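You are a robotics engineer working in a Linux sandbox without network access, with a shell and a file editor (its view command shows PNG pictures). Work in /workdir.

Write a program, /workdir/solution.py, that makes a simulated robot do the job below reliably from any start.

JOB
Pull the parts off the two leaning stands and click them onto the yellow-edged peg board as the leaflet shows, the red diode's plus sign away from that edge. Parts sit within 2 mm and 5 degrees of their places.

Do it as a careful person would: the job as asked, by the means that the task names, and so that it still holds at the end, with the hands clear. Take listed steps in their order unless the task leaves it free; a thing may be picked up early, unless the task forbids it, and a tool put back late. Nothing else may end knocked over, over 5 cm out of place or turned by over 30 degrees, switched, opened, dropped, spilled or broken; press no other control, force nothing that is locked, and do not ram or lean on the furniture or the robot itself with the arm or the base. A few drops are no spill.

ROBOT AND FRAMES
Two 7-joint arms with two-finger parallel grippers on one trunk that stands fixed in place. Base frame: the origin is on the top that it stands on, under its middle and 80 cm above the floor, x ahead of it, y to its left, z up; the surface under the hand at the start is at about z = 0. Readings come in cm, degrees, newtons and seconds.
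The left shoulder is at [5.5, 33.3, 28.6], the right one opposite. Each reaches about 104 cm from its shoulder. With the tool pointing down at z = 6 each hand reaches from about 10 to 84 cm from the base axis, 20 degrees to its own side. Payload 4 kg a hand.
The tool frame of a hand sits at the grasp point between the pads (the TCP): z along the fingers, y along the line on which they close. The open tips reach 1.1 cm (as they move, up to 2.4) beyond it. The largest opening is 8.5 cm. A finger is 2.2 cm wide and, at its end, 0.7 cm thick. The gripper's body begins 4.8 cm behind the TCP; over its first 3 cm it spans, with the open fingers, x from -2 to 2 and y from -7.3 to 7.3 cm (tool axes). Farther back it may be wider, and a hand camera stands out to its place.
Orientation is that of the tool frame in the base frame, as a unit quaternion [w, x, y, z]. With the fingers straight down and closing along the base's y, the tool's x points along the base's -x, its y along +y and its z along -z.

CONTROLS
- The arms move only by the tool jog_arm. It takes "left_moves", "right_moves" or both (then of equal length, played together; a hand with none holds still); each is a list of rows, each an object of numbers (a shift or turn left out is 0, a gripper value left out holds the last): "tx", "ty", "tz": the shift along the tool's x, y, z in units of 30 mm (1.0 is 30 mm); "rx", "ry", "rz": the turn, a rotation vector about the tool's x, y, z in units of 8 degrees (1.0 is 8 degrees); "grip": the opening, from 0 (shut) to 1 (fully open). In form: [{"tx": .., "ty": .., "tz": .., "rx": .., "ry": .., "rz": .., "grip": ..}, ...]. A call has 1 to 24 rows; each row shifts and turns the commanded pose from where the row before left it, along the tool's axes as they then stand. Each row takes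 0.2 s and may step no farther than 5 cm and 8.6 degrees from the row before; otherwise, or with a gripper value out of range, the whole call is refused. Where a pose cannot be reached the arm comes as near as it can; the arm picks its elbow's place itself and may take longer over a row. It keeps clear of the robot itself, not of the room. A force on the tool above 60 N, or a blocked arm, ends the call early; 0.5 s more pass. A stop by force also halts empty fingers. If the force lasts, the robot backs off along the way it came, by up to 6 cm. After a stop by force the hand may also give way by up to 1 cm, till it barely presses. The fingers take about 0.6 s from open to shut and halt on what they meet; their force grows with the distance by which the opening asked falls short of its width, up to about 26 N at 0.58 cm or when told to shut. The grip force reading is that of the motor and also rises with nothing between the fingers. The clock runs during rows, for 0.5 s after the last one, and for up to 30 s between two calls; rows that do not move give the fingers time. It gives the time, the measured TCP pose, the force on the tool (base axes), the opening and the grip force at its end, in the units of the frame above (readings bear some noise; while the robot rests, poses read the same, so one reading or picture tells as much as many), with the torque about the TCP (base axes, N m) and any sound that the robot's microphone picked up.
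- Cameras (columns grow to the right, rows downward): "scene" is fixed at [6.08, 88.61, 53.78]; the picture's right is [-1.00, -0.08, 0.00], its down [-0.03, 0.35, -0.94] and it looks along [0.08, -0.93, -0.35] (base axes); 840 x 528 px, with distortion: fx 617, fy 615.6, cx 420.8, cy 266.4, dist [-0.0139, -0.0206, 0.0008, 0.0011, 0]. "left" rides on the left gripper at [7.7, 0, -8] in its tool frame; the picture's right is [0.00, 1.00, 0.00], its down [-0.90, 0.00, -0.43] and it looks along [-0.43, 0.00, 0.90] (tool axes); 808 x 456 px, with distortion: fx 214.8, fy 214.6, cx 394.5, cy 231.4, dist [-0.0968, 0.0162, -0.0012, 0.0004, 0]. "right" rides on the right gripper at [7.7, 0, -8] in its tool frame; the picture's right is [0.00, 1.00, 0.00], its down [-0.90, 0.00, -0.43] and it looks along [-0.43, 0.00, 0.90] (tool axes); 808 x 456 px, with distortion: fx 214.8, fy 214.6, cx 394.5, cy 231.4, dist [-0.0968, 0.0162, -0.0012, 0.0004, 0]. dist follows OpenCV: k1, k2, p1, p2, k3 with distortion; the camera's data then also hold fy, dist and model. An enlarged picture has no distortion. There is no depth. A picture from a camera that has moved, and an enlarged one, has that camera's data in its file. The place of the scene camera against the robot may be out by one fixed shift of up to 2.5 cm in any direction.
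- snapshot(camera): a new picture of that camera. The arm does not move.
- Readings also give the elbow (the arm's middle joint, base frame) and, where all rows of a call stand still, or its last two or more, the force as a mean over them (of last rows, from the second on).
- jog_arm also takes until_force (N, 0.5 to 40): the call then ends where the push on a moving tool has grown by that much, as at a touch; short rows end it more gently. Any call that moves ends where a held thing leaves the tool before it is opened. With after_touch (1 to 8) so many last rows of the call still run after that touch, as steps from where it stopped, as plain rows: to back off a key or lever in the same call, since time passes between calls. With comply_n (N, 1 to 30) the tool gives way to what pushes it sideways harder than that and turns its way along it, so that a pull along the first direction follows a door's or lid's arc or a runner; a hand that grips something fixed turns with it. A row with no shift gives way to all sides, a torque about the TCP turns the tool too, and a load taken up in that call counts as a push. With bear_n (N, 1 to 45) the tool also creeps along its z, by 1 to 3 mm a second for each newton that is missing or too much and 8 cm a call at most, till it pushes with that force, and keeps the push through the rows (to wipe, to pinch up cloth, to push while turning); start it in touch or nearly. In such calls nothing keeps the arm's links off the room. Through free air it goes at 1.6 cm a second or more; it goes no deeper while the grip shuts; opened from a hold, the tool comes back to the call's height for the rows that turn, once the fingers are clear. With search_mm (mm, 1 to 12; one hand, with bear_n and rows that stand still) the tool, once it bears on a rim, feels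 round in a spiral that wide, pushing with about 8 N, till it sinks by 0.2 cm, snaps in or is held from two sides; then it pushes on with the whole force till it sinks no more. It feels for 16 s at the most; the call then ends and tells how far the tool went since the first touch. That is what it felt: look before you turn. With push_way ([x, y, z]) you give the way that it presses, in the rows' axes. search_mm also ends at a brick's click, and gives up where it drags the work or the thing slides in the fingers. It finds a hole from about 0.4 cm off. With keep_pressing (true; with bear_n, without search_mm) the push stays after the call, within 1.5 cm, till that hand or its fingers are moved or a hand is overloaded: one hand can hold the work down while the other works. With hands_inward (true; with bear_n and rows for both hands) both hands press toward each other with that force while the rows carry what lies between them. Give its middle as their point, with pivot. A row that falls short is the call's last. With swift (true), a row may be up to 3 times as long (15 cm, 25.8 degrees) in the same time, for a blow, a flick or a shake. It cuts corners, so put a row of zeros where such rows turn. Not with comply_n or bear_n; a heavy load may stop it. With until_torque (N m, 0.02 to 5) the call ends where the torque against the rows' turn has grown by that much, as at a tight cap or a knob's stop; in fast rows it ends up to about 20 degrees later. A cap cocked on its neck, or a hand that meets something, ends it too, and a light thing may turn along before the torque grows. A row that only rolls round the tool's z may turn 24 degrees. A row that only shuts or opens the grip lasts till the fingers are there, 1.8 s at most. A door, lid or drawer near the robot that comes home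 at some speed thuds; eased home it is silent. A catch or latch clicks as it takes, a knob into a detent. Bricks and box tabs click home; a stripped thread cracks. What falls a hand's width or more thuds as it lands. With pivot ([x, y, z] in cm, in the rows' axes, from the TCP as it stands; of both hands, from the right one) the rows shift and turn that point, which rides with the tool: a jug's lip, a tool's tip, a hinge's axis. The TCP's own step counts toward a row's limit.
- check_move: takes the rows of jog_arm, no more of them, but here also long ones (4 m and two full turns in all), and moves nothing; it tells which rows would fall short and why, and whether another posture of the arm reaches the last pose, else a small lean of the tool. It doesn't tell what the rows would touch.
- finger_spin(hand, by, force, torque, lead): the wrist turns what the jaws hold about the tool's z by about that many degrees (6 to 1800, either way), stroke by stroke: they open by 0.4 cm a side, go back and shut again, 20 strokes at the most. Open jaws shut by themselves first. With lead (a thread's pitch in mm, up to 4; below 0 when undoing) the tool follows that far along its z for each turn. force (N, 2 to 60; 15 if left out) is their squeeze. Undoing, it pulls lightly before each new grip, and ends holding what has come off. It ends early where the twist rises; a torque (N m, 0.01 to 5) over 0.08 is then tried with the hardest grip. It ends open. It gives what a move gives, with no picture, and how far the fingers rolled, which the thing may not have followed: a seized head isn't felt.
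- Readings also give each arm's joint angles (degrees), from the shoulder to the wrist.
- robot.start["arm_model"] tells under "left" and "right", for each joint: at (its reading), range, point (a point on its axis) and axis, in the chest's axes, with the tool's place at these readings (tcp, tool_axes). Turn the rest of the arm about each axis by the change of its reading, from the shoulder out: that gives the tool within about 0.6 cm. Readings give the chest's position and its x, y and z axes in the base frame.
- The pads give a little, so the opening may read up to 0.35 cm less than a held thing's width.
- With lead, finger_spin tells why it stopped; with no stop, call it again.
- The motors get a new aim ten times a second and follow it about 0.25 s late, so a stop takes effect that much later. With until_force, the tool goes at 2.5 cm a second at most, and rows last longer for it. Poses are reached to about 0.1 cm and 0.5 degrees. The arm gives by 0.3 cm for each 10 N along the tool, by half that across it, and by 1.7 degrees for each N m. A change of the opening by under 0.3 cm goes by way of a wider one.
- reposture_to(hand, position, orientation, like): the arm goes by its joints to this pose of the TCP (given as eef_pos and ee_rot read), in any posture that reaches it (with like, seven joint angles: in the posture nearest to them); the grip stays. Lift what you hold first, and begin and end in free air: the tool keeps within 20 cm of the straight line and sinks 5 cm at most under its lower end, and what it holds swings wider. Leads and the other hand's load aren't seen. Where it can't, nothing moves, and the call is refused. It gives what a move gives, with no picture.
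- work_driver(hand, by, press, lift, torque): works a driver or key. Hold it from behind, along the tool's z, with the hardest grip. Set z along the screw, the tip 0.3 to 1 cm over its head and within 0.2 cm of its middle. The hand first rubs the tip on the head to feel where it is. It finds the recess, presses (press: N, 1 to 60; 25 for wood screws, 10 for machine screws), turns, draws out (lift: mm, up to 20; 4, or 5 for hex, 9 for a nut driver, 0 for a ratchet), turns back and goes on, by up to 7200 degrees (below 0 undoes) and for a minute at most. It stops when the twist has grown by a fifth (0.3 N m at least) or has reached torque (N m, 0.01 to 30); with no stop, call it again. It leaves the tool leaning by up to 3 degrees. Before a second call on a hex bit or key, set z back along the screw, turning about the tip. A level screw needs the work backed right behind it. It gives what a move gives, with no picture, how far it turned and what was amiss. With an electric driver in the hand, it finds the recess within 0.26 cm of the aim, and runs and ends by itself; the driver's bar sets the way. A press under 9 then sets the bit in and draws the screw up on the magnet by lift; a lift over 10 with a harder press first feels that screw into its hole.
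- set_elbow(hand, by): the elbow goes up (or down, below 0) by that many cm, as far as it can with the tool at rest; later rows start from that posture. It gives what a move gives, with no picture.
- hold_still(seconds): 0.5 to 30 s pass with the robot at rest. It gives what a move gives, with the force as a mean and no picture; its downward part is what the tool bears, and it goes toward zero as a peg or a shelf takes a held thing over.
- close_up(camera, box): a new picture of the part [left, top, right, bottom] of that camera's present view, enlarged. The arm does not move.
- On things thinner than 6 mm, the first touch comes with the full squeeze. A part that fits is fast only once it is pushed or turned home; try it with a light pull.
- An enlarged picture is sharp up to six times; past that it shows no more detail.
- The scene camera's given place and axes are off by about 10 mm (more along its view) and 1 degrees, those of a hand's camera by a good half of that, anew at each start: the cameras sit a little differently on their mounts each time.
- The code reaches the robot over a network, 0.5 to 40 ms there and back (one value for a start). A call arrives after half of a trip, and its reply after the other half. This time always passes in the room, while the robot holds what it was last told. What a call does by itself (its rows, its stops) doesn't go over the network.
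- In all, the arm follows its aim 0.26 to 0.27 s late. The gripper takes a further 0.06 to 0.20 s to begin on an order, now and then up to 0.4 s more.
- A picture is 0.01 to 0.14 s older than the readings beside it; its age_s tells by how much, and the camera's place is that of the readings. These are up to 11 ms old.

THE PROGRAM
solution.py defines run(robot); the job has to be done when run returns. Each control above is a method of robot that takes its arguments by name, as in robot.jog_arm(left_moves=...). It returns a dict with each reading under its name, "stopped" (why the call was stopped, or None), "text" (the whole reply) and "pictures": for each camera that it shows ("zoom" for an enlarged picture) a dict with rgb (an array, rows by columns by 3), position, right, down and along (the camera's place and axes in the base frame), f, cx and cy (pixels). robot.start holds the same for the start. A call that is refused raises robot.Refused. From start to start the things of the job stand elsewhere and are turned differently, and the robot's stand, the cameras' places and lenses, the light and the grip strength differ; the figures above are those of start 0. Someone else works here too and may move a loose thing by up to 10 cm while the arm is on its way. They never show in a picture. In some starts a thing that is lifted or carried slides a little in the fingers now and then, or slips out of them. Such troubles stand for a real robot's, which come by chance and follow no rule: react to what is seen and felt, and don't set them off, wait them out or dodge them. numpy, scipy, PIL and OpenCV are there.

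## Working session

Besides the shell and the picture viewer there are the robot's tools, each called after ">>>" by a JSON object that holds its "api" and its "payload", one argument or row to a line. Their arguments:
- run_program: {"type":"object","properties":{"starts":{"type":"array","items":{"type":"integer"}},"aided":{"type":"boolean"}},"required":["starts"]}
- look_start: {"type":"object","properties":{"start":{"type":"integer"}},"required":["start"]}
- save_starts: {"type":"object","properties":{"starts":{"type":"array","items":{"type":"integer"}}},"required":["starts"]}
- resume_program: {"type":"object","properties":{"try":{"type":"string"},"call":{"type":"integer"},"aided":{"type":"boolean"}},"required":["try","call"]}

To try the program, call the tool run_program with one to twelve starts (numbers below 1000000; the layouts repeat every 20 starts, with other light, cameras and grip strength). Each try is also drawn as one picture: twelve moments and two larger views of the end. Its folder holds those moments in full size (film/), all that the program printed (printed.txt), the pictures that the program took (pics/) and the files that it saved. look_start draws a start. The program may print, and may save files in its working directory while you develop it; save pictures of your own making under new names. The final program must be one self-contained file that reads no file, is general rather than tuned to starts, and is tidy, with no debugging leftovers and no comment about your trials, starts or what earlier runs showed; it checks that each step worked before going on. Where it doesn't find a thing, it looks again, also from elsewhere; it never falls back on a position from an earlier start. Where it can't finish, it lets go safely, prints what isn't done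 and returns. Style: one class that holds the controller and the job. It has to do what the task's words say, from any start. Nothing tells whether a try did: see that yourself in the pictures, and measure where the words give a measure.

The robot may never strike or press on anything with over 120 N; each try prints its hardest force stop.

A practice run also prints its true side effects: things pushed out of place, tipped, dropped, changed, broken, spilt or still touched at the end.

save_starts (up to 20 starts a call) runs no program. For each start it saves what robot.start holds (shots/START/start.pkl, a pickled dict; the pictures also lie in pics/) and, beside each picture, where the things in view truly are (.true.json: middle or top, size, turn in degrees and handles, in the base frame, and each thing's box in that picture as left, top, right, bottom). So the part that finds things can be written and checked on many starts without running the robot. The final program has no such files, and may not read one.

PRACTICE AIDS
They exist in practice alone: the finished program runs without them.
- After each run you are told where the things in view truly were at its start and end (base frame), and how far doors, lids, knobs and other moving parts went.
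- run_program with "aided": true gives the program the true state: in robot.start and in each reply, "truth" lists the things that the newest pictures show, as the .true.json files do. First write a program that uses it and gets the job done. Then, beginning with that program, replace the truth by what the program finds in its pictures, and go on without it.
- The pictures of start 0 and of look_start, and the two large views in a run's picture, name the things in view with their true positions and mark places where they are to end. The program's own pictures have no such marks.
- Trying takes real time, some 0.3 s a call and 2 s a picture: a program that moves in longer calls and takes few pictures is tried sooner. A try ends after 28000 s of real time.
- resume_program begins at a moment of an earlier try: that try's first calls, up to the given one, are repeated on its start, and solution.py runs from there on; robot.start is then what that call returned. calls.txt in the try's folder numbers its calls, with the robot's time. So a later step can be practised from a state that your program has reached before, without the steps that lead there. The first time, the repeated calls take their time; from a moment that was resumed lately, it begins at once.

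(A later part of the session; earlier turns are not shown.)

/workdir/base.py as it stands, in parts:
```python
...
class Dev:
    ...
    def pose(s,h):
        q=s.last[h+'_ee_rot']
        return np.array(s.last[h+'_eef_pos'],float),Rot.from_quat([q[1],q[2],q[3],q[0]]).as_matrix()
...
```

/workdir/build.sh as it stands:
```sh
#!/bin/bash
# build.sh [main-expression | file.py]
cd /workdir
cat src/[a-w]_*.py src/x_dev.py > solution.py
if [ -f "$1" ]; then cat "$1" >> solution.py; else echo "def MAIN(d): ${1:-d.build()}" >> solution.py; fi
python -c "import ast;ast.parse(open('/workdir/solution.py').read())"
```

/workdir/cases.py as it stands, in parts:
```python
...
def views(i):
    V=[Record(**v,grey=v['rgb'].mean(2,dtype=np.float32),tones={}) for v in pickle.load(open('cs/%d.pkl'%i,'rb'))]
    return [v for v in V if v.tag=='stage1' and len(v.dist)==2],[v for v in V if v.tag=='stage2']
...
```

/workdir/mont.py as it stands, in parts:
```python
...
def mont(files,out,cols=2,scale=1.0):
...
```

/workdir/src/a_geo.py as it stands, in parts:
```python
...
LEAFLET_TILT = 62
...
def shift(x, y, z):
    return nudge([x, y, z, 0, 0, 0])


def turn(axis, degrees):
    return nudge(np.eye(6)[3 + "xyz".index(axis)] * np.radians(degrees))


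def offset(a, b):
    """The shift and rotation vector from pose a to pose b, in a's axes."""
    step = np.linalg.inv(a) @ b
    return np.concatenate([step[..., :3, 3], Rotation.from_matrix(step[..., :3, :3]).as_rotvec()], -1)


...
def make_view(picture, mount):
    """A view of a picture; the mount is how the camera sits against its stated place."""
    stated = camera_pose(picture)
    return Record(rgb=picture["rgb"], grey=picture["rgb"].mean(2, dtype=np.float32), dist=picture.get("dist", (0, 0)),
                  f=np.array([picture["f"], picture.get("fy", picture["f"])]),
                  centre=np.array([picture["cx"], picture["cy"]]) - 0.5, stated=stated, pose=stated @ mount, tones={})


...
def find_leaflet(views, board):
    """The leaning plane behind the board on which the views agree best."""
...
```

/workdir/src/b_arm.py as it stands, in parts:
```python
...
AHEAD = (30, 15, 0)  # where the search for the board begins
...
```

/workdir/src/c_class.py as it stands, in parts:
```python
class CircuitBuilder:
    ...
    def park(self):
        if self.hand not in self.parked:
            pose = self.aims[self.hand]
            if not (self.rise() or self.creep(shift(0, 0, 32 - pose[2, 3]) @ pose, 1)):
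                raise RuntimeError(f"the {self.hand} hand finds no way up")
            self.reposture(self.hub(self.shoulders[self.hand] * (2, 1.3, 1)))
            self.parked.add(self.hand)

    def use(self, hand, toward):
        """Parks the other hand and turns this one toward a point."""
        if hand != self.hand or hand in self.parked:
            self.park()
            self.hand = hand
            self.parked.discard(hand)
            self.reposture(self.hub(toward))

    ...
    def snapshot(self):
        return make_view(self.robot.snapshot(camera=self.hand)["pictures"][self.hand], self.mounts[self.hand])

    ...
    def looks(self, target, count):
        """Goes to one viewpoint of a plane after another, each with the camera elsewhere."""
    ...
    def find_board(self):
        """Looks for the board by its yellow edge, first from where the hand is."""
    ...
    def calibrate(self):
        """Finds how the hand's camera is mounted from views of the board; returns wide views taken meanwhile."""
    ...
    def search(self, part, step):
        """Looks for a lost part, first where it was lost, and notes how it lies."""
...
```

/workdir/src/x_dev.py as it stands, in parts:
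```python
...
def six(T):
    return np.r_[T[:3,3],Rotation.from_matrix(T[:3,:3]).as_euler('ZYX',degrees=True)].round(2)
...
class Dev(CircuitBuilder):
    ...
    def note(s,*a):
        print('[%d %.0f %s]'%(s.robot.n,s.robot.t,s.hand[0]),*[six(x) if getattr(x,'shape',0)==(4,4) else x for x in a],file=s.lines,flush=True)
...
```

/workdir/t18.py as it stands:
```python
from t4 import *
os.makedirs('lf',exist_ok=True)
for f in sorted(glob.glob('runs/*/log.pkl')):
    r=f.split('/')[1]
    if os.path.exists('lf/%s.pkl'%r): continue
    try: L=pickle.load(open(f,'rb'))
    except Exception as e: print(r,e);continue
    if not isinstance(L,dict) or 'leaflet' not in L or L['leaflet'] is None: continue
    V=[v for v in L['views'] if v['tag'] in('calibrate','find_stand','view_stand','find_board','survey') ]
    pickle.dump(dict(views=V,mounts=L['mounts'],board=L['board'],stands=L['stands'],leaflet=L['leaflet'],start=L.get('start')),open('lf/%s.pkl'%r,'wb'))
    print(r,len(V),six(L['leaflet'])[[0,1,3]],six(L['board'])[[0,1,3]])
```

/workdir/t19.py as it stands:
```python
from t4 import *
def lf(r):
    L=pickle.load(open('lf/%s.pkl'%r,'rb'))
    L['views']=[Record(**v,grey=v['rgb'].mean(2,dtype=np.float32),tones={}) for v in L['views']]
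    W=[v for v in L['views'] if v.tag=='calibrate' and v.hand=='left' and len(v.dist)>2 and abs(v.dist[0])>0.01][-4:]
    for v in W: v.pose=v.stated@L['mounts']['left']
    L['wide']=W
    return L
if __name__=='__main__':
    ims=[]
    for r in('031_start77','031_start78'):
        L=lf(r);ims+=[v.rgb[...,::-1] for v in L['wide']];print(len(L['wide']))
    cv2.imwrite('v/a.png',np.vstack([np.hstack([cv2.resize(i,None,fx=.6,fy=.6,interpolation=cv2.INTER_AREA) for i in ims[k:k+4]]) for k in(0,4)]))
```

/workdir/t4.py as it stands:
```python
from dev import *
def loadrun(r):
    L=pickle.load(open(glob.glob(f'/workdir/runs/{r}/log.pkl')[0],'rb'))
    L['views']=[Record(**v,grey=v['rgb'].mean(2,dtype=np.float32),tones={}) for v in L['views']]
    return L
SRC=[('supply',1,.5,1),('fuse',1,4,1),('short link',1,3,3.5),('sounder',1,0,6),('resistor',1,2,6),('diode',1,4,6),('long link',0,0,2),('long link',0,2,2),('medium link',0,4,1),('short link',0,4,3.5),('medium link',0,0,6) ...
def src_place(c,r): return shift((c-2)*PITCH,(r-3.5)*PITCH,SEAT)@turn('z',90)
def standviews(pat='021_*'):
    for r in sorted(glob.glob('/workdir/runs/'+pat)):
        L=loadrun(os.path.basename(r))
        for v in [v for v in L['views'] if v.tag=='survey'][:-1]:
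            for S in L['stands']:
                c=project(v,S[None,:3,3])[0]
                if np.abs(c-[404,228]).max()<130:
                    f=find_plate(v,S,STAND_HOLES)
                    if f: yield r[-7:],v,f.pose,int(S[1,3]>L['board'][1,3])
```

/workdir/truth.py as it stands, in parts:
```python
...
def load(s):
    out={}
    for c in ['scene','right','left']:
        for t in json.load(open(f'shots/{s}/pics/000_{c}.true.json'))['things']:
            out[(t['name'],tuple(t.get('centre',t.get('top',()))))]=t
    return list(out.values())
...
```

View /workdir/v/a.png

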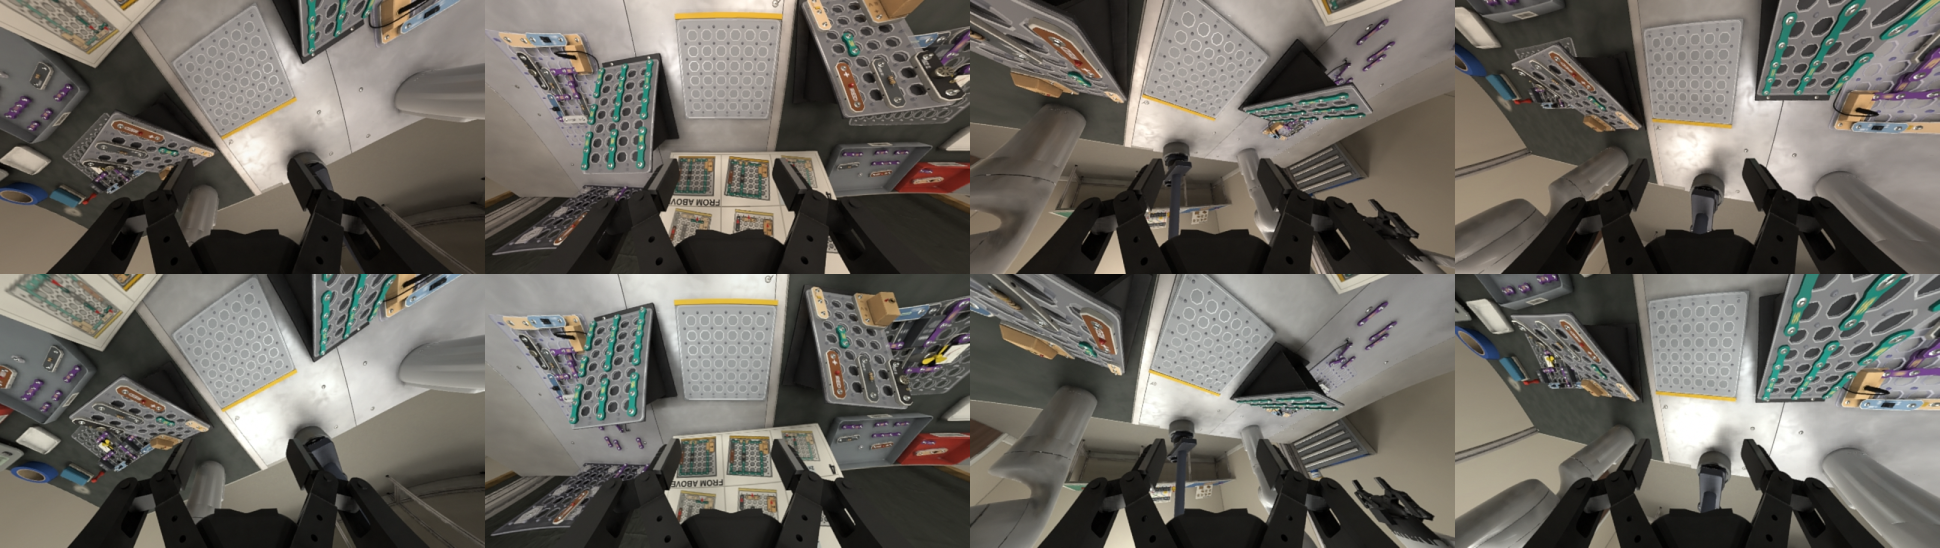

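```bash
cd /workdir; cat > e7.py <<'E'
def MAIN(d):
    d.use("left", AHEAD)
    d.find_board() and d.calibrate()
    near = shift(d.board.pose[0, 3] + 19, d.board.pose[1, 3], 0) @ turn("z", -90) @ turn("x", LEAFLET_TILT) @ shift(0,9,0)
    for p in d.looks(near,4):
        v=d.snapshot();d.views[-1]['tag']='leaflet'
        d.note('LOOK',p,[(t['centre'],t['yaw']) for t in d.robot.truth if t['name']=='leaflet'])
    d.leaflet=near
    d.park()
E
./build.sh e7.py
```

```text
(no output)
```

>>> {"api": "run_program", "payload": {
  "starts": [81,83,84,86,88,89,90,91,93,94,97,98],
  "aided": true
}}

```text
start 81: the program ran to its end; ended at 92 s after 86 calls; force stops 0; side effects: none; picture: runs/032_start81/film.png
truly, at the start (base frame, cm): yellow-edged peg board middle [36.3, 36.5, 0.8], turned -89.0 degrees; supply block middle [18.2, 61.1, 5.4], turned -89.0 degrees; fuse card middle [18.8, 51.3, 4.8], turned 1.0 degrees; sounder card middle [29.7, 62.6, 13.5], turned 1.0 degrees; resistor card middle [29.7, 57.0, 13.5], turned 1.0 degrees; long link middle [18.2, 19.6, 6.5], turned 7.0 degrees; medium link middle [27.0, 20.7, 13.4], turned 7.0 degrees; diode card middle [29.9, 51.4, 13.5], turned 1.0 degrees; long link middle [18.9, 14.0, 6.5], turned 7.0 degrees; medium link middle [27.7, 15.1, 13.4], turned 7.0 degrees; medium link middle [17.4, 8.2, 4.8], turned 7.0 degrees; medium link middle [28.4, 9.6, 13.4], turned 7.0 degrees; short link middle [24.3, 54.2, 9.1], turned 1.0 degrees; short link middle [22.9, 8.9, 9.1], turned 7.0 degrees; clear spacer middle [39.1, 0.5, 1.6], turned -90.0 degrees; white diode module middle [39.0, -5.1, 2.5], turned -90.0 degrees
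truly, at the end (base frame, cm): yellow-edged peg board middle [36.3, 36.5, 0.8], turned -89.0 degrees; supply block middle [18.2, 61.1, 5.4], turned -89.0 degrees; fuse card middle [18.8, 51.3, 4.8], turned 1.0 degrees; sounder card middle [29.7, 62.6, 13.5], turned 1.0 degrees; resistor card middle [29.7, 57.0, 13.5], turned 1.0 degrees; long link middle [18.2, 19.6, 6.5], turned 7.0 degrees; medium link middle [27.0, 20.7, 13.4], turned 7.0 degrees; diode card middle [29.9, 51.4, 13.5], turned 1.0 degrees; long link middle [18.9, 14.0, 6.5], turned 7.0 degrees; medium link middle [27.7, 15.1, 13.4], turned 7.0 degrees; medium link middle [17.4, 8.2, 4.8], turned 7.0 degrees; medium link middle [28.4, 9.6, 13.4], turned 7.0 degrees; short link middle [24.3, 54.2, 9.1], turned 1.0 degrees; short link middle [22.9, 8.9, 9.1], turned 7.0 degrees; module stand middle [24.6, 57.0, 7.8], turned -89.0 degrees; reed switch module middle [25.1, 72.2, 1.6], turned -90.0 degrees

start 83: the program ran to its end; ended at 92 s after 58 calls; force stops 0; side effects: none; picture: runs/032_start83/film.png
truly, at the start (base frame, cm): yellow-edged peg board middle [31.1, 32.3, 0.8], turned -96.0 degrees; supply block middle [27.1, 58.4, 5.4], turned -92.0 degrees; fuse card middle [27.2, 48.6, 4.8], turned -2.0 degrees; sounder card middle [38.6, 59.4, 13.5], turned -2.0 degrees; resistor card middle [38.4, 53.8, 13.5], turned -2.0 degrees; long link middle [29.2, 14.9, 6.5], turned 6.0 degrees; medium link middle [37.9, 15.8, 13.4], turned 6.0 degrees; diode card middle [38.2, 48.2, 13.5], turned -2.0 degrees; long link middle [29.7, 9.3, 6.5], turned 6.0 degrees; medium link middle [38.5, 10.3, 13.4], turned 6.0 degrees; medium link middle [28.1, 3.6, 4.8],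 turned 6.0 degrees; medium link middle [39.1, 4.7, 13.4], turned 6.0 degrees; short link middle [32.8, 51.2, 9.1], turned -2.0 degrees; short link middle [33.6, 4.1, 9.1], turned 6.0 degrees; link stand middle [33.4, 9.7, 7.8], turned -84.0 degrees; module stand middle [33.3, 54.0, 7.8], turned -92.0 degrees
truly, at the end (base frame, cm): yellow-edged peg board middle [31.1, 32.3, 0.8], turned -96.0 degrees; supply block middle [27.1, 58.4, 5.4], turned -92.0 degrees; fuse card middle [27.2, 48.6, 4.8], turned -2.0 degrees; sounder card middle [38.6, 59.4, 13.5], turned -2.0 degrees; resistor card middle [38.4, 53.8, 13.5], turned -2.0 degrees; long link middle [29.2, 14.9, 6.5], turned 6.0 degrees; medium link middle [37.9, 15.8, 13.4], turned 6.0 degrees; diode card middle [38.2, 48.2, 13.5], turned -2.0 degrees; long link middle [29.7, 9.3, 6.5], turned 6.0 degrees; medium link middle [38.5, 10.3, 13.4], turned 6.0 degrees; medium link middle [28.1, 3.6, 4.8], turned 6.0 degrees; medium link middle [39.1, 4.7, 13.4], turned 6.0 degrees; short link middle [32.8, 51.2, 9.1], turned -2.0 degrees; short link middle [33.6, 4.1, 9.1], turned 6.0 degrees; reed switch module middle [25.1, 67.2, 1.6], turned -90.0 degrees; three-stud link middle [30.7, 67.2, 1.6], turned -90.0 degrees
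truly, parts that move: fan turns from 0 (shut) to 360 (open) degrees: -0 at the start, -0 to -0 on the way, -0 at the end

start 84: the program ran to its end; ended at 106 s after 58 calls; force stops 0; side effects: none; picture: runs/032_start84/film.png
truly, at the start (base frame, cm): yellow-edged peg board middle [23.2, 25.6, 0.8], turned 95.0 degrees; supply block middle [16.7, 50.7, 5.4], turned -86.0 degrees; fuse card middle [17.8, 40.9, 4.8], turned 4.0 degrees; sounder card middle [28.1, 52.8, 13.5], turned 4.0 degrees; resistor card middle [28.4, 47.2, 13.5], turned 4.0 degrees; long link middle [15.2, 10.1, 6.5], turned 5.0 degrees; medium link middle [24.0, 10.9, 13.4], turned 5.0 degrees; diode card middle [28.8, 41.6, 13.5], turned 4.0 degrees; long link middle [15.7, 4.6, 6.5], turned 5.0 degrees; medium link middle [24.5, 5.3, 13.4], turned 5.0 degrees; medium link middle [13.9, -1.2, 4.8], turned 5.0 degrees; medium link middle [24.9, -0.3, 13.4], turned 5.0 degrees; short link middle [23.1, 44.1, 9.1], turned 4.0 degrees; short link middle [19.4, -0.8, 9.1], turned 5.0 degrees; module stand middle [23.3, 46.9, 7.8], turned -86.0 degrees; red diode module middle [59.3, -16.4, 15.3], turned 180.0 degrees
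truly, at the end (base frame, cm): yellow-edged peg board middle [23.2, 25.6, 0.8], turned 95.0 degrees; supply block middle [16.7, 50.7, 5.4], turned -86.0 degrees; fuse card middle [17.8, 40.9, 4.8], turned 4.0 degrees; sounder card middle [28.1, 52.8, 13.5], turned 4.0 degrees; resistor card middle [28.4, 47.2, 13.5], turned 4.0 degrees; long link middle [15.2, 10.1, 6.5], turned 5.0 degrees; medium link middle [24.0, 10.9, 13.4], turned 5.0 degrees; diode card middle [28.8, 41.6, 13.5], turned 4.0 degrees; long link middle [15.7, 4.6, 6.5], turned 5.0 degrees; medium link middle [24.5, 5.3, 13.4], turned 5.0 degrees; medium link middle [13.9, -1.2, 4.8], turned 5.0 degrees; medium link middle [24.9, -0.3, 13.4], turned 5.0 degrees; short link middle [23.1, 44.1, 9.1], turned 4.0 degrees; short link middle [19.4, -0.8, 9.1], turned 5.0 degrees; fan middle [28.5, 70.6, 4.0], turned to -0.0 degrees (shut 0.0, open 360.0); speed knob middle [20.1, 73.4, 2.5], turned to -0.0 degrees (shut 0.0, open 180.0)
truly, parts that move: fan turns from 0 (shut) to 360 (open) degrees: -0 at the start, -0 to -0 on the way, -0 at the end; speed knob turns from 0 (shut) to 180 (open) degrees: -0 at the start, -0 to -0 on the way, -0 at the end

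start 86: the program ran to its end; ended at 88 s after 56 calls; force stops 0; side effects: none; picture: runs/032_start86/film.png
truly, at the start (base frame, cm): yellow-edged peg board middle [30.4, 5.9, 0.8], turned -87.0 degrees; supply block middle [29.9, 31.5, 5.4], turned -97.0 degrees; fuse card middle [29.2, 21.7, 4.8], turned -7.0 degrees; sounder card middle [41.5, 31.5, 13.5], turned -7.0 degrees; resistor card middle [40.8, 26.0, 13.5], turned -7.0 degrees; long link middle [28.8, -9.3, 6.5], turned 3.0 degrees; medium link middle [37.6, -8.9, 13.4], turned 3.0 degrees; diode card middle [40.2, 20.4, 13.5], turned -7.0 degrees; long link middle [29.1, -14.9, 6.5], turned 3.0 degrees; medium link middle [37.9, -14.5, 13.4], turned 3.0 degrees; medium link middle [27.1, -20.6, 4.8], turned 3.0 degrees; medium link middle [38.1, -20.1, 13.4], turned 3.0 degrees; short link middle [35.0, 23.8, 9.1], turned -7.0 degrees; short link middle [32.6, -20.4, 9.1], turned 3.0 degrees; link stand middle [32.7, -14.8, 7.8], turned -87.0 degrees; module stand middle [35.7, 26.5, 7.8], turned -97.0 degrees
truly, at the end (base frame, cm): yellow-edged peg board middle [30.4, 5.9, 0.8], turned -87.0 degrees; supply block middle [29.9, 31.5, 5.4], turned -97.0 degrees; fuse card middle [29.2, 21.7, 4.8], turned -7.0 degrees; sounder card middle [41.5, 31.5, 13.5], turned -7.0 degrees; resistor card middle [40.8, 26.0, 13.5], turned -7.0 degrees; long link middle [28.8, -9.3, 6.5], turned 3.0 degrees; medium link middle [37.6, -8.9, 13.4], turned 3.0 degrees; diode card middle [40.2, 20.4, 13.5], turned -7.0 degrees; long link middle [29.1, -14.9, 6.5], turned 3.0 degrees; medium link middle [37.9, -14.5, 13.4], turned 3.0 degrees; medium link middle [27.1, -20.6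, 4.8], turned 3.0 degrees; medium link middle [38.1, -20.1, 13.4], turned 3.0 degrees; short link middle [35.0, 23.8, 9.1], turned -7.0 degrees; short link middle [32.6, -20.4, 9.1], turned 3.0 degrees; battery block middle [27.9, 63.2, 1.6], turned -90.0 degrees; three-stud link middle [36.3, 53.4, 1.6], turned -90.0 degrees

start 88: the program ran to its end; ended at 81 s after 55 calls; force stops 0; side effects: none; picture: runs/032_start88/film.png
truly, at the start (base frame, cm): yellow-edged peg board middle [39.3, 6.2, 0.8], turned 92.0 degrees; supply block middle [26.6, 29.8, 5.4], turned -83.0 degrees; fuse card middle [28.3, 20.1, 4.8], turned 7.0 degrees; sounder card middle [37.9, 32.6, 13.5], turned 7.0 degrees; resistor card middle [38.5, 27.0, 13.5], turned 7.0 degrees; long link middle [29.6, -7.8, 6.5], turned -4.0 degrees; medium link middle [38.4, -8.4, 13.4], turned -4.0 degrees; diode card middle [39.2, 21.5, 13.5], turned 7.0 degrees; long link middle [29.2, -13.3, 6.5], turned -4.0 degrees; medium link middle [38.0, -14.0, 13.4], turned -4.0 degrees; medium link middle [26.6, -18.8, 4.8], turned -4.0 degrees; medium link middle [37.6, -19.6, 13.4], turned -4.0 degrees; short link middle [33.4, 23.6, 9.1], turned 7.0 degrees; short link middle [32.1, -19.2, 9.1], turned -4.0 degrees; link stand middle [32.9, -13.6, 7.8], turned -94.0 degrees; module stand middle [33.5, 26.4, 7.8], turned -83.0 degrees
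truly, at the end (base frame, cm): yellow-edged peg board middle [39.3, 6.2, 0.8], turned 92.0 degrees; supply block middle [26.6, 29.8, 5.4], turned -83.0 degrees; fuse card middle [28.3, 20.1, 4.8], turned 7.0 degrees; sounder card middle [37.9, 32.6, 13.5], turned 7.0 degrees; resistor card middle [38.5, 27.0, 13.5], turned 7.0 degrees; long link middle [29.6, -7.8, 6.5], turned -4.0 degrees; medium link middle [38.4, -8.4, 13.4], turned -4.0 degrees; diode card middle [39.2, 21.5, 13.5], turned 7.0 degrees; long link middle [29.2, -13.3, 6.5], turned -4.0 degrees; medium link middle [38.0, -14.0, 13.4], turned -4.0 degrees; medium link middle [26.6, -18.8, 4.8], turned -4.0 degrees; medium link middle [37.6, -19.6, 13.4], turned -4.0 degrees; short link middle [33.4, 23.6, 9.1], turned 7.0 degrees; short link middle [32.1, -19.2, 9.1], turned -4.0 degrees; battery block middle [27.9, 63.2, 1.6], turned -90.0 degrees; fan middle [33.5, 50.6, 4.0], turned to -0.0 degrees (shut 0.0, open 360.0)
truly, parts that move: fan turns from 0 (shut) to 360 (open) degrees: -0 at the start, -0 to -0 on the way, -0 at the end

start 89: the program ran to its end; ended at 90 s after 58 calls; force stops 0; side effects: none; picture: runs/032_start89/film.png
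truly, at the start (base frame, cm): yellow-edged peg board middle [32.7, 6.0, 0.8], turned -87.0 degrees; supply block middle [16.7, 30.7, 5.4], turned -92.0 degrees; fuse card middle [16.8, 20.9, 4.8], turned -2.0 degrees; sounder card middle [28.2, 31.6, 13.5], turned -2.0 degrees; resistor card middle [28.0, 26.0, 13.5], turned -2.0 degrees; long link middle [24.7, -8.8, 6.5], turned -5.0 degrees; medium link middle [33.5, -9.5, 13.4], turned -5.0 degrees; diode card middle [27.8, 20.4, 13.5], turned -2.0 degrees; long link middle [24.2, -14.3, 6.5], turned -5.0 degrees; medium link middle [33.0, -15.1, 13.4], turned -5.0 degrees; medium link middle [21.6, -19.7, 4.8], turned -5.0 degrees; medium link middle [32.5, -20.7, 13.4], turned -5.0 degrees; short link middle [22.4, 23.4, 9.1], turned -2.0 degrees; short link middle [27.1, -20.2, 9.1], turned -5.0 degrees; link stand middle [27.9, -14.6, 7.8], turned -95.0 degrees; three-stud link middle [52.5, 43.0, 0.9], turned -93.0 degrees
truly, at the end (base frame, cm): yellow-edged peg board middle [32.7, 6.0, 0.8], turned -87.0 degrees; supply block middle [16.7, 30.7, 5.4], turned -92.0 degrees; fuse card middle [16.8, 20.9, 4.8], turned -2.0 degrees; sounder card middle [28.2, 31.6, 13.5], turned -2.0 degrees; resistor card middle [28.0, 26.0, 13.5], turned -2.0 degrees; long link middle [24.7, -8.8, 6.5], turned -5.0 degrees; medium link middle [33.5, -9.5, 13.4], turned -5.0 degrees; diode card middle [27.8, 20.4, 13.5], turned -2.0 degrees; long link middle [24.2, -14.3, 6.5], turned -5.0 degrees; medium link middle [33.0, -15.1, 13.4], turned -5.0 degrees; medium link middle [21.6, -19.7, 4.8], turned -5.0 degrees; medium link middle [32.5, -20.7, 13.4], turned -5.0 degrees; short link middle [22.4, 23.4, 9.1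], turned -2.0 degrees; short link middle [27.1, -20.2, 9.1], turned -5.0 degrees; three-stud link middle [30.7, 59.0, 1.6], turned -90.0 degrees; speed knob middle [25.1, 53.4, 2.5], turned to -0.0 degrees (shut 0.0, open 180.0)
truly, parts that move: fan turns from 0 (shut) to 360 (open) degrees: -0 at the start, -0 to -0 on the way, -0 at the end; fan switch slides from 0 (shut) to 6 (open) mm: 0 at the start, 0 to 0 on the way, 0 at the end; speed knob turns from 0 (shut) to 180 (open) degrees: -0 at the start, -0 to -0 on the way, -0 at the end

start 90: the program ran to its end; ended at 78 s after 52 calls; force stops 0; side effects: none; picture: runs/032_start90/film.png
truly, at the start (base frame, cm): yellow-edged peg board middle [30.2, 6.8, 0.8], turned -91.0 degrees; supply block middle [27.5, 30.8, 5.4], turned -91.0 degrees; fuse card middle [27.8, 21.0, 4.8], turned -1.0 degrees; sounder card middle [39.1, 31.9, 13.5], turned -1.0 degrees; resistor card middle [38.9, 26.3, 13.5], turned -1.0 degrees; long link middle [28.3, -9.2, 6.5], turned 9.0 degrees; medium link middle [37.1, -7.8, 13.4], turned 9.0 degrees; diode card middle [38.8, 20.7, 13.5], turned -1.0 degrees; long link middle [29.2, -14.7, 6.5], turned 9.0 degrees; medium link middle [37.9, -13.3, 13.4], turned 9.0 degrees; medium link middle [27.9, -20.6, 4.8], turned 9.0 degrees; medium link middle [38.8, -18.8, 13.4], turned 9.0 degrees; short link middle [33.4, 23.6, 9.1], turned -1.0 degrees; short link middle [33.4, -19.7, 9.1], turned 9.0 degrees; module stand middle [33.8, 26.4, 7.8], turned -91.0 degrees; link stand middle [32.8, -14.1, 7.8], turned -81.0 degrees
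truly, at the end (base frame, cm): yellow-edged peg board middle [30.2, 6.8, 0.8], turned -91.0 degrees; supply block middle [27.5, 30.8, 5.4], turned -91.0 degrees; fuse card middle [27.8, 21.0, 4.8], turned -1.0 degrees; sounder card middle [39.1, 31.9, 13.5], turned -1.0 degrees; resistor card middle [38.9, 26.3, 13.5], turned -1.0 degrees; long link middle [28.3, -9.2, 6.5], turned 9.0 degrees; medium link middle [37.1, -7.8, 13.4], turned 9.0 degrees; diode card middle [38.8, 20.7, 13.5], turned -1.0 degrees; long link middle [29.2, -14.7, 6.5], turned 9.0 degrees; medium link middle [37.9, -13.3, 13.4], turned 9.0 degrees; medium link middle [27.9, -20.6, 4.8], turned 9.0 degrees; medium link middle [38.8, -18.8, 13.4], turned 9.0 degrees; short link middle [33.4, 23.6, 9.1], turned -1.0 degrees; short link middle [33.4, -19.7, 9.1], turned 9.0 degrees; battery block middle [27.9, 63.2, 1.6], turned -90.0 degrees; fan switch module middle [25.1, 59.0, 1.6], turned -90.0 degrees

start 91: the program ran to its end; ended at 99 s after 59 calls; force stops 0; side effects: none; picture: runs/032_start91/film.png
truly, at the start (base frame, cm): yellow-edged peg board middle [29.0, 29.1, 0.8], turned -91.0 degrees; supply block middle [24.3, 57.9, 5.4], turned -98.0 degrees; fuse card middle [23.5, 48.2, 4.8], turned -8.0 degrees; sounder card middle [35.9, 57.8, 13.5], turned -8.0 degrees; resistor card middle [35.1, 52.3, 13.5], turned -8.0 degrees; long link middle [21.0, 14.4, 6.5], turned 4.0 degrees; medium link middle [29.8, 15.0, 13.4], turned 4.0 degrees; diode card middle [34.4, 46.7, 13.5], turned -8.0 degrees; long link middle [21.4, 8.8, 6.5], turned 4.0 degrees; medium link middle [30.2, 9.4, 13.4], turned 4.0 degrees; medium link middle [19.6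, 3.1, 4.8], turned 4.0 degrees; medium link middle [30.6, 3.8, 13.4], turned 4.0 degrees; short link middle [29.3, 50.2, 9.1], turned -8.0 degrees; short link middle [25.1, 3.4, 9.1], turned 4.0 degrees; red diode module middle [59.3, -11.4, 15.3], turned 180.0 degrees; leaflet middle [54.7, 27.4, 13.3], turned -88.0 degrees
truly, at the end (base frame, cm): yellow-edged peg board middle [29.0, 29.1, 0.8], turned -91.0 degrees; supply block middle [24.3, 57.9, 5.4], turned -98.0 degrees; fuse card middle [23.5, 48.2, 4.8], turned -8.0 degrees; sounder card middle [35.9, 57.8, 13.5], turned -8.0 degrees; resistor card middle [35.1, 52.3, 13.5], turned -8.0 degrees; long link middle [21.0, 14.4, 6.5], turned 4.0 degrees; medium link middle [29.8, 15.0, 13.4], turned 4.0 degrees; diode card middle [34.4, 46.7, 13.5], turned -8.0 degrees; long link middle [21.4, 8.8, 6.5], turned 4.0 degrees; medium link middle [30.2, 9.4, 13.4], turned 4.0 degrees; medium link middle [19.6, 3.1, 4.8], turned 4.0 degrees; medium link middle [30.6, 3.8, 13.4], turned 4.0 degrees; short link middle [29.3, 50.2, 9.1], turned -8.0 degrees; short link middle [25.1, 3.4, 9.1], turned 4.0 degrees; fan middle [28.5, 75.6, 4.0], turned to -0.0 degrees (shut 0.0, open 360.0); three-stud link middle [25.7, 67.2, 1.6], turned -90.0 degrees
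truly, parts that move: fan turns from 0 (shut) to 360 (open) degrees: -0 at the start, -0 to -0 on the way, -0 at the end

start 93: the program ran to its end; ended at 97 s after 60 calls; force stops 0; side effects: none; picture: runs/032_start93/film.png
truly, at the start (base frame, cm): yellow-edged peg board middle [31.2, 8.0, 0.8], turned -84.0 degrees; supply block middle [28.8, 33.3, 5.4], turned -93.0 degrees; fuse card middle [28.9, 23.4, 4.8], turned -3.0 degrees; sounder card middle [40.4, 34.2, 13.5], turned -3.0 degrees; resistor card middle [40.1, 28.6, 13.5], turned -3.0 degrees; long link middle [34.0, -7.3, 6.5], turned -2.0 degrees; medium link middle [42.8, -7.5, 13.4], turned -2.0 degrees; diode card middle [39.9, 23.0, 13.5], turned -3.0 degrees; long link middle [33.8, -12.8, 6.5], turned -2.0 degrees; medium link middle [42.6, -13.1, 13.4], turned -2.0 degrees; medium link middle [31.5, -18.4, 4.8], turned -2.0 degrees; medium link middle [42.5, -18.7, 13.4], turned -2.0 degrees; short link middle [34.5, 26.0, 9.1], turned -3.0 degrees; short link middle [37.0, -18.5, 9.1], turned -2.0 degrees; link stand middle [37.5, -13.0, 7.8], turned -92.0 degrees; module stand middle [35.0, 28.8, 7.8], turned -93.0 degrees
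truly, at the end (base frame, cm): yellow-edged peg board middle [31.2, 8.0, 0.8], turned -84.0 degrees; supply block middle [28.8, 33.3, 5.4], turned -93.0 degrees; fuse card middle [28.9, 23.4, 4.8], turned -3.0 degrees; sounder card middle [40.4, 34.2, 13.5], turned -3.0 degrees; resistor card middle [40.1, 28.6, 13.5], turned -3.0 degrees; long link middle [34.0, -7.3, 6.5], turned -2.0 degrees; medium link middle [42.8, -7.5, 13.4], turned -2.0 degrees; diode card middle [39.9, 23.0, 13.5], turned -3.0 degrees; long link middle [33.8, -12.8, 6.5], turned -2.0 degrees; medium link middle [42.6, -13.1, 13.4], turned -2.0 degrees; medium link middle [31.5, -18.4, 4.8], turned -2.0 degrees; medium link middle [42.5, -18.7, 13.4], turned -2.0 degrees; short link middle [37.0, -18.5, 9.1], turned -2.0 degrees; battery block middle [27.9, 63.2, 1.6], turned -90.0 degrees; fan switch module middle [25.1, 59.0, 1.6], turned -90.0 degrees; three-stud link middle [30.7, 59.0, 1.6], turned -90.0 degrees
truly, parts that move: fan turns from 0 (shut) to 360 (open) degrees: -0 at the start, -0 to -0 on the way, -0 at the end

start 94: the program ran to its end; ended at 95 s after 61 calls; force stops 0; side effects: none; picture: runs/032_start94/film.png
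truly, at the start (base frame, cm): yellow-edged peg board middle [30.9, 30.8, 0.8], turned -90.0 degrees; supply block middle [21.2, 56.3, 5.4], turned -90.0 degrees; fuse card middle [21.6, 46.5, 4.8], turned 0.0 degrees; sounder card middle [32.7, 57.6, 13.5], turned 0.0 degrees; resistor card middle [32.6, 52.0, 13.5], turned 0.0 degrees; long link middle [26.9, 16.9, 6.5], turned -6.0 degrees; medium link middle [35.6, 16.0, 13.4], turned -6.0 degrees; diode card middle [32.6, 46.4, 13.5], turned 0.0 degrees; long link middle [26.3, 11.4, 6.5], turned -6.0 degrees; medium link middle [35.0, 10.4, 13.4], turned -6.0 degrees; medium link middle [23.5, 6.0, 4.8], turned -6.0 degrees; medium link middle [34.5, 4.9, 13.4], turned -6.0 degrees; short link middle [27.1, 49.2, 9.1], turned 0.0 degrees; short link middle [29.0, 5.4, 9.1], turned -6.0 degrees; link stand middle [29.9, 11.0, 7.8], turned -96.0 degrees; leaflet middle [54.1, 37.1, 13.3], turned -88.0 degrees
truly, at the end (base frame, cm): yellow-edged peg board middle [30.9, 30.8, 0.8], turned -90.0 degrees; supply block middle [21.2, 56.3, 5.4], turned -90.0 degrees; fuse card middle [21.6, 46.5, 4.8], turned 0.0 degrees; sounder card middle [32.7, 57.6, 13.5], turned 0.0 degrees; resistor card middle [32.6, 52.0, 13.5], turned 0.0 degrees; long link middle [26.9, 16.9, 6.5], turned -6.0 degrees; medium link middle [35.6, 16.0, 13.4], turned -6.0 degrees; diode card middle [32.6, 46.4, 13.5], turned 0.0 degrees; long link middle [26.3, 11.4, 6.5], turned -6.0 degrees; medium link middle [35.0, 10.4, 13.4], turned -6.0 degrees; medium link middle [23.5, 6.0, 4.8], turned -6.0 degrees; medium link middle [34.5, 4.9, 13.4], turned -6.0 degrees; short link middle [27.1, 49.2, 9.1], turned 0.0 degrees; short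 link middle [29.0, 5.4, 9.1], turned -6.0 degrees; fan middle [28.5, 75.6, 4.0], turned to -0.0 degrees (shut 0.0, open 360.0); three-stud link middle [25.7, 67.2, 1.6], turned -90.0 degrees
truly, parts that move: fan turns from 0 (shut) to 360 (open) degrees: -0 at the start, -0 to -0 on the way, -0 at the end

start 97: the program ran to its end; ended at 83 s after 55 calls; force stops 0; side effects: none; picture: runs/032_start97/film.png
truly, at the start (base frame, cm): yellow-edged peg board middle [30.5, 5.0, 0.8], turned -92.0 degrees; supply block middle [20.0, 29.8, 5.4], turned -84.0 degrees; fuse card middle [21.5, 20.1, 4.8], turned 6.0 degrees; sounder card middle [31.3, 32.4, 13.5], turned 6.0 degrees; resistor card middle [31.9, 26.8, 13.5], turned 6.0 degrees; long link middle [32.5, -10.2, 6.5], turned 3.0 degrees; medium link middle [41.3, -9.7, 13.4], turned 3.0 degrees; diode card middle [32.5, 21.2, 13.5], turned 6.0 degrees; long link middle [32.8, -15.8, 6.5], turned 3.0 degrees; medium link middle [41.6, -15.3, 13.4], turned 3.0 degrees; medium link middle [30.9, -21.5, 4.8], turned 3.0 degrees; medium link middle [41.9, -20.9, 13.4], turned 3.0 degrees; short link middle [26.7, 23.4, 9.1], turned 6.0 degrees; short link middle [36.4, -21.2, 9.1], turned 3.0 degrees; link stand middle [36.5, -15.6, 7.8], turned -87.0 degrees; leaflet middle [60.4, 9.6, 13.3], turned -91.0 degrees
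truly, at the end (base frame, cm): yellow-edged peg board middle [30.5, 5.0, 0.8], turned -92.0 degrees; supply block middle [20.0, 29.8, 5.4], turned -84.0 degrees; fuse card middle [21.5, 20.1, 4.8], turned 6.0 degrees; sounder card middle [31.3, 32.4, 13.5], turned 6.0 degrees; resistor card middle [31.9, 26.8, 13.5], turned 6.0 degrees; long link middle [32.5, -10.2, 6.5], turned 3.0 degrees; medium link middle [41.3, -9.7, 13.4], turned 3.0 degrees; diode card middle [32.5, 21.2, 13.5], turned 6.0 degrees; long link middle [32.8, -15.8, 6.5], turned 3.0 degrees; medium link middle [41.6, -15.3, 13.4], turned 3.0 degrees; medium link middle [30.9, -21.5, 4.8], turned 3.0 degrees; medium link middle [41.9, -20.9, 13.4], turned 3.0 degrees; short link middle [26.7, 23.4, 9.1], turned 6.0 degrees; short link middle [36.4, -21.2, 9.1], turned 3.0 degrees; battery block middle [27.9, 63.2, 1.6], turned -90.0 degrees; fan switch module middle [25.1, 59.0, 1.6], turned -90.0 degrees
truly, parts that move: fan switch slides from 0 (shut) to 6 (open) mm: 0 at the start, 0 to 0 on the way, 0 at the end

start 98: the program ran to its end; ended at 95 s after 62 calls; force stops 0; side effects: none; picture: runs/032_start98/film.png
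truly, at the start (base frame, cm): yellow-edged peg board middle [32.1, 5.4, 0.8], turned -93.0 degrees; supply block middle [24.4, 31.8, 5.4], turned -97.0 degrees; fuse card middle [23.7, 22.1, 4.8], turned -7.0 degrees; sounder card middle [35.9, 31.8, 13.5], turned -7.0 degrees; resistor card middle [35.2, 26.3, 13.5], turned -7.0 degrees; long link middle [27.4, -9.5, 6.5], turned 5.0 degrees; medium link middle [36.1, -8.8, 13.4], turned 5.0 degrees; diode card middle [34.6, 20.7, 13.5], turned -7.0 degrees; long link middle [27.8, -15.1, 6.5], turned 5.0 degrees; medium link middle [36.6, -14.4, 13.4], turned 5.0 degrees; medium link middle [26.1, -20.8, 4.8], turned 5.0 degrees; medium link middle [37.1, -19.9, 13.4], turned 5.0 degrees; short link middle [29.5, 24.2, 9.1], turned -7.0 degrees; short link middle [31.6, -20.4, 9.1], turned 5.0 degrees; module stand middle [30.2, 26.9, 7.8], turned -97.0 degrees; three-stud link middle [52.5, 43.0, 0.9], turned -93.0 degrees
truly, at the end (base frame, cm): yellow-edged peg board middle [32.1, 5.4, 0.8], turned -93.0 degrees; supply block middle [24.4, 31.8, 5.4], turned -97.0 degrees; fuse card middle [23.7, 22.1, 4.8], turned -7.0 degrees; sounder card middle [35.9, 31.8, 13.5], turned -7.0 degrees; resistor card middle [35.2, 26.3, 13.5], turned -7.0 degrees; long link middle [27.4, -9.5, 6.5], turned 5.0 degrees; medium link middle [36.1, -8.8, 13.4], turned 5.0 degrees; diode card middle [34.6, 20.7, 13.5], turned -7.0 degrees; long link middle [27.8, -15.1, 6.5], turned 5.0 degrees; medium link middle [36.6, -14.4, 13.4], turned 5.0 degrees; medium link middle [26.1, -20.8, 4.8], turned 5.0 degrees; medium link middle [37.1, -19.9, 13.4], turned 5.0 degrees; short link middle [29.5, 24.2, 9.1], turned -7.0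 degrees; short link middle [31.6, -20.4, 9.1], turned 5.0 degrees; battery block middle [27.9, 63.2, 1.6], turned -90.0 degrees; fan switch module middle [25.1, 59.0, 1.6], turned -90.0 degrees
truly, parts that move: fan switch slides from 0 (shut) to 6 (open) mm: 0 at the start, 0 to 0 on the way, 0 at the end
```

```bash
cd /workdir; python t18.py >/dev/null; rm runs/032*/log.pkl; cat > t20.py <<'E'
from t19 import *
ims=[]
for f in sorted(glob.glob('lf/032*')):
    r=f[3:-4]
    L=pickle.load(open(f,'rb'))
    print(r,len(L['views']))
E
grep -c LOOK runs/032*/log.txt | tr '\n' ' '; python - <<'E'
import pickle,glob
L=pickle.load(open(sorted(glob.glob('/workdir/lf/032*'))[0],'rb'));print([v['tag'] for v in L['views']])
E
ls runs/032_start97/pics | tail -8; grep LOOK runs/032_start97/log.txt
```

```text
runs/032_start81/log.txt:2 runs/032_start83/log.txt:4 runs/032_start84/log.txt:4 runs/032_start86/log.txt:4 runs/032_start88/log.txt:4 runs/032_start89/log.txt:4 runs/032_start90/log.txt:4 runs/032_start91/log.txt:4 runs/032_start93/log.txt:4 runs/032_start94/log.txt:4 runs/032_start97/log.txt:4 runs/032_start98/log.txt:4 ['find_board', 'find_board', 'calibrate', 'calibrate', 'calibrate', 'calibrate', 'calibrate', 'calibrate', 'calibrate', 'calibrate']
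039_left.json
039_left.png
045_left.json
045_left.png
052_left.json
052_left.png
060_left.json
060_left.png
[33 48 l] LOOK [  38.44    7.62   25.2  -101.73   28.58 -134.46] [([60.4, 9.6, 13.3], -91.0)]
[38 54 l] LOOK [  35.66    4.93   22.48   -0.    -32.   -180.  ] [([60.4, 9.6, 13.3], -91.0)]
[44 65 l] LOOK [ 38.45   2.28  25.22 101.73  28.58 134.46] [([60.4, 9.6, 13.3], -91.0)]
[50 74 l] LOOK [  39.56   -0.88   25.4   -41.84    3.2  -140.77] [([60.4, 9.6, 13.3], -91.0)]
```

```bash
cd /workdir; cat runs/032_start97/pics/060_left.json | head -c 600; echo; grep -vE "CHECK" runs/032_start81/log.txt | sed -E 's/ +/ /g' | cut -c1-150 | tail -32; grep CHECK runs/032_start81/log.txt | cut -c1-260 | tail -3
```

```text
{"position": [42.19, -10.01, 31.08], "right": [-0.5441, -0.5552, -0.6291], "down": [-0.8386, 0.3847, 0.3858], "along": [0.0278, 0.7374, -0.6749], "f": 214.8, "cx": 394.5, "cy": 231.4, "fy": 214.6, "dist": [-0.0968, 0.0162, -0.0012, 0.0004, 0], "model": "radial", "age_s": 0.05}
[1 7 r] reposture [-59 14 0 88 0 78 0] [-59 14 0 88 0 78 1]
[2 15 l] reposture [37 14 0 88 0 78 0] [36 14 -1 88 0 78 0]
[8 22 l] follow travel [ 30.13 40.46 22.45 -28.91 -0.17 179.76] [ 5 -2 22 125 1 57 45] [-0.04 0.14 0.04]
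[14 30 l] follow travel [ 40.72 30.04 22.51 121.09 0.27 -179.87] [ 25 11 24 111 -6 59 -119] [-0.02 0.01 -0.05]
[21 40 l] follow travel [ 36.98 32.32 23.39 -88.9 29.7 -179.97] [ 20 14 -7 113 29 71 47] [-0.07 -0.01 0.04]
[27 47 l] follow travel [ 30.08 38.6 22.69 30.2 7.56 166.66] [-11 2 20 123 -16 64 8] [ 0.06 -0.05 -0.01]
[29 47 l] mount [ 0.18 0.35 -0.42 -0.19 -0.02 -0.22] [ 36.59 36.61 1.11 -88.73 -0.01 0.01]
[35 62 l] follow travel [ 48.22 32.7 27.81 139.75 39.3 151.8 ] [ -4 -4 -4 138 67 0 143] [-0.06 -0.03 -0.05]
[36 62 l] LOOK [ 48.22 32.7 27.81 139.75 39.3 151.8 ] [([62.1, 37.7, 13.3], -89.0)]
[41 76 l] follow travel [ 44.41 37.23 25.46 73.25 13.01 137.53] [ 69 -19 94 135 134 -26 168] [-0.15 -0.14 0.15]
[42 76 l] LOOK [ 44.41 37.23 25.46 73.25 13.01 137.53] [([62.1, 37.7, 13.3], -89.0)]
[48 76 l] follow travel [ 44.53 36. 25.56 -73.25 13.01 -137.53] False False
[54 76 l] follow rise [ 46.75 37.44 32. 6.23 0. 180. ] False False
[60 76 l] follow travel [ 44.53 36. 25.56 -73.25 13.01 -137.53] False False
[66 76 l] follow travel [ 46.02 36.69 26.77 0. -17. -180. ] False False
[72 76 l] follow rise [ 46.75 37.44 32. 6.23 0. 180. ] False False
[78 76 l] follow travel [ 46.02 36.69 26.77 0. -17. -180. ] False False
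[84 76 l] follow rise [ 46.75 37.44 32. 6.23 0. 180. ] False False
[86 92 l] reposture [-59 14 0 88 0 78 0] [-58 14 1 88 0 78 0]
[86 92 l] end: real 158 s, lowest elbow 67 {'reposture_to': 25.3, 'snapshot': 18.0, 'close_up': 12.5, 'check_move': 24.3, 'jog_arm': 61.8, 'set_elbow'
[82 76 l]   CHECK left hand would fall short: row 5, 6, 7, 8, 9, 10 (row 5: joint 5, 7 at its end (1 is at the shoulder); short by 0.4 cm and 4.0 degrees; another posture of the arm reaches the last pose)
[83 76 l]   CHECK left hand would fall short: row 10, 11 (row 10: joint 5, 7 at its end (1 is at the shoulder); short by 0.6 cm and 15.0 degrees; another posture of the arm reaches the last pose)
[84 76 l]   CHECK left hand would fall short: row 7, 8, 9, 10, 11, 12 (row 7: joint 5, 7 at its end (1 is at the shoulder); short by 0.3 cm and 3.0 degrees; another posture of the arm reaches the last pose)
```

```bash
cd /workdir; cat > t20.py <<'E'
from t19 import *
import re
from PIL import Image
def extra(r,L):
    fs=sorted(glob.glob('runs/%s/pics/*_left.png'%r));n=open('runs/%s/log.txt'%r).read().count('LOOK')
    V=[]
    for f in fs[-n:]:
        p=json.load(open(f[:-3]+'json'));p['rgb']=np.array(Image.open(f).convert('RGB'));V.append(make_view(p,L['mounts']['left']))
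    c,yaw=eval(re.search(r'LOOK.*?\] (\[\(.*\)\])',open('runs/%s/log.txt'%r).read()).group(1))[0]
    return V,shift(*c[:2],0)@turn('z',yaw)@shift(0,-9.65,0)@turn('x',62)
if __name__=='__main__':
  ims=[]
  for f in sorted(glob.glob('lf/032*')):
    r=f[3:-4];L=lf(r);V,T=extra(r,L)
    o=[]
    for vs in(L['wide'],V[:2],V[:3],L['wide']+V[:2]):
        P=find_leaflet(vs,L['board']);d=offset(T,P);o.append('%5.1f %4.0f'%(d[2],six(P)[3]-six(T)[3]))
    print(r,round(T[0,3]-L['board'][0,3],1),round(T[1,3]-L['board'][1,3],1),' | '.join(o),flush=True)
    if len(ims)<8 and len(V)==4: ims+=[v.rgb[...,::-1] for v in V]
  mont(ims,'v/a.png',4,.5)
E
python t20.py
```

```text
032_start81 15.9 0.9  -0.1   -1 |  -0.1   -1 |  -0.1   -1 |  -0.1   -1
032_start83 16.6 4.4   0.1    1 |   0.1    1 |  -0.4    1 |   0.1    1
032_start84 21.2 4.6  -0.0    0 |  -0.0    0 |  -0.0    0 |  -0.0    0
032_start86 18.7 3.0  -0.1   -1 |  -0.1   -1 |  -0.1   -1 |  -0.1   -1
032_start88 14.0 2.1  -0.0    0 |  -0.5    0 |  -0.5    0 |  -0.0    0
032_start89 15.8 -1.1   0.7    4 |  -0.2   -2 |  -0.2    1 |  -0.2    1
032_start90 20.4 1.2  -0.1    0 |  -0.5    0 |  -0.5    0 |  -0.1    0
032_start91 15.7 -1.9   0.1    1 |  -0.3    1 |  -0.3    1 |   0.1    1
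032_start93 20.4 -0.5   0.4    0 |  -0.1    0 |  -0.1    0 |   0.4    0
032_start94 13.4 6.0   0.1    1 |   0.1   -2 |   0.1    1 |   0.1    1
032_start97 20.0 4.8   7.9  -17 |  -0.5    1 |  -0.5    1 |  -0.0    1
032_start98 19.4 4.9   0.1    0 |   0.1    0 |  -0.3    0 |   0.1    0
```

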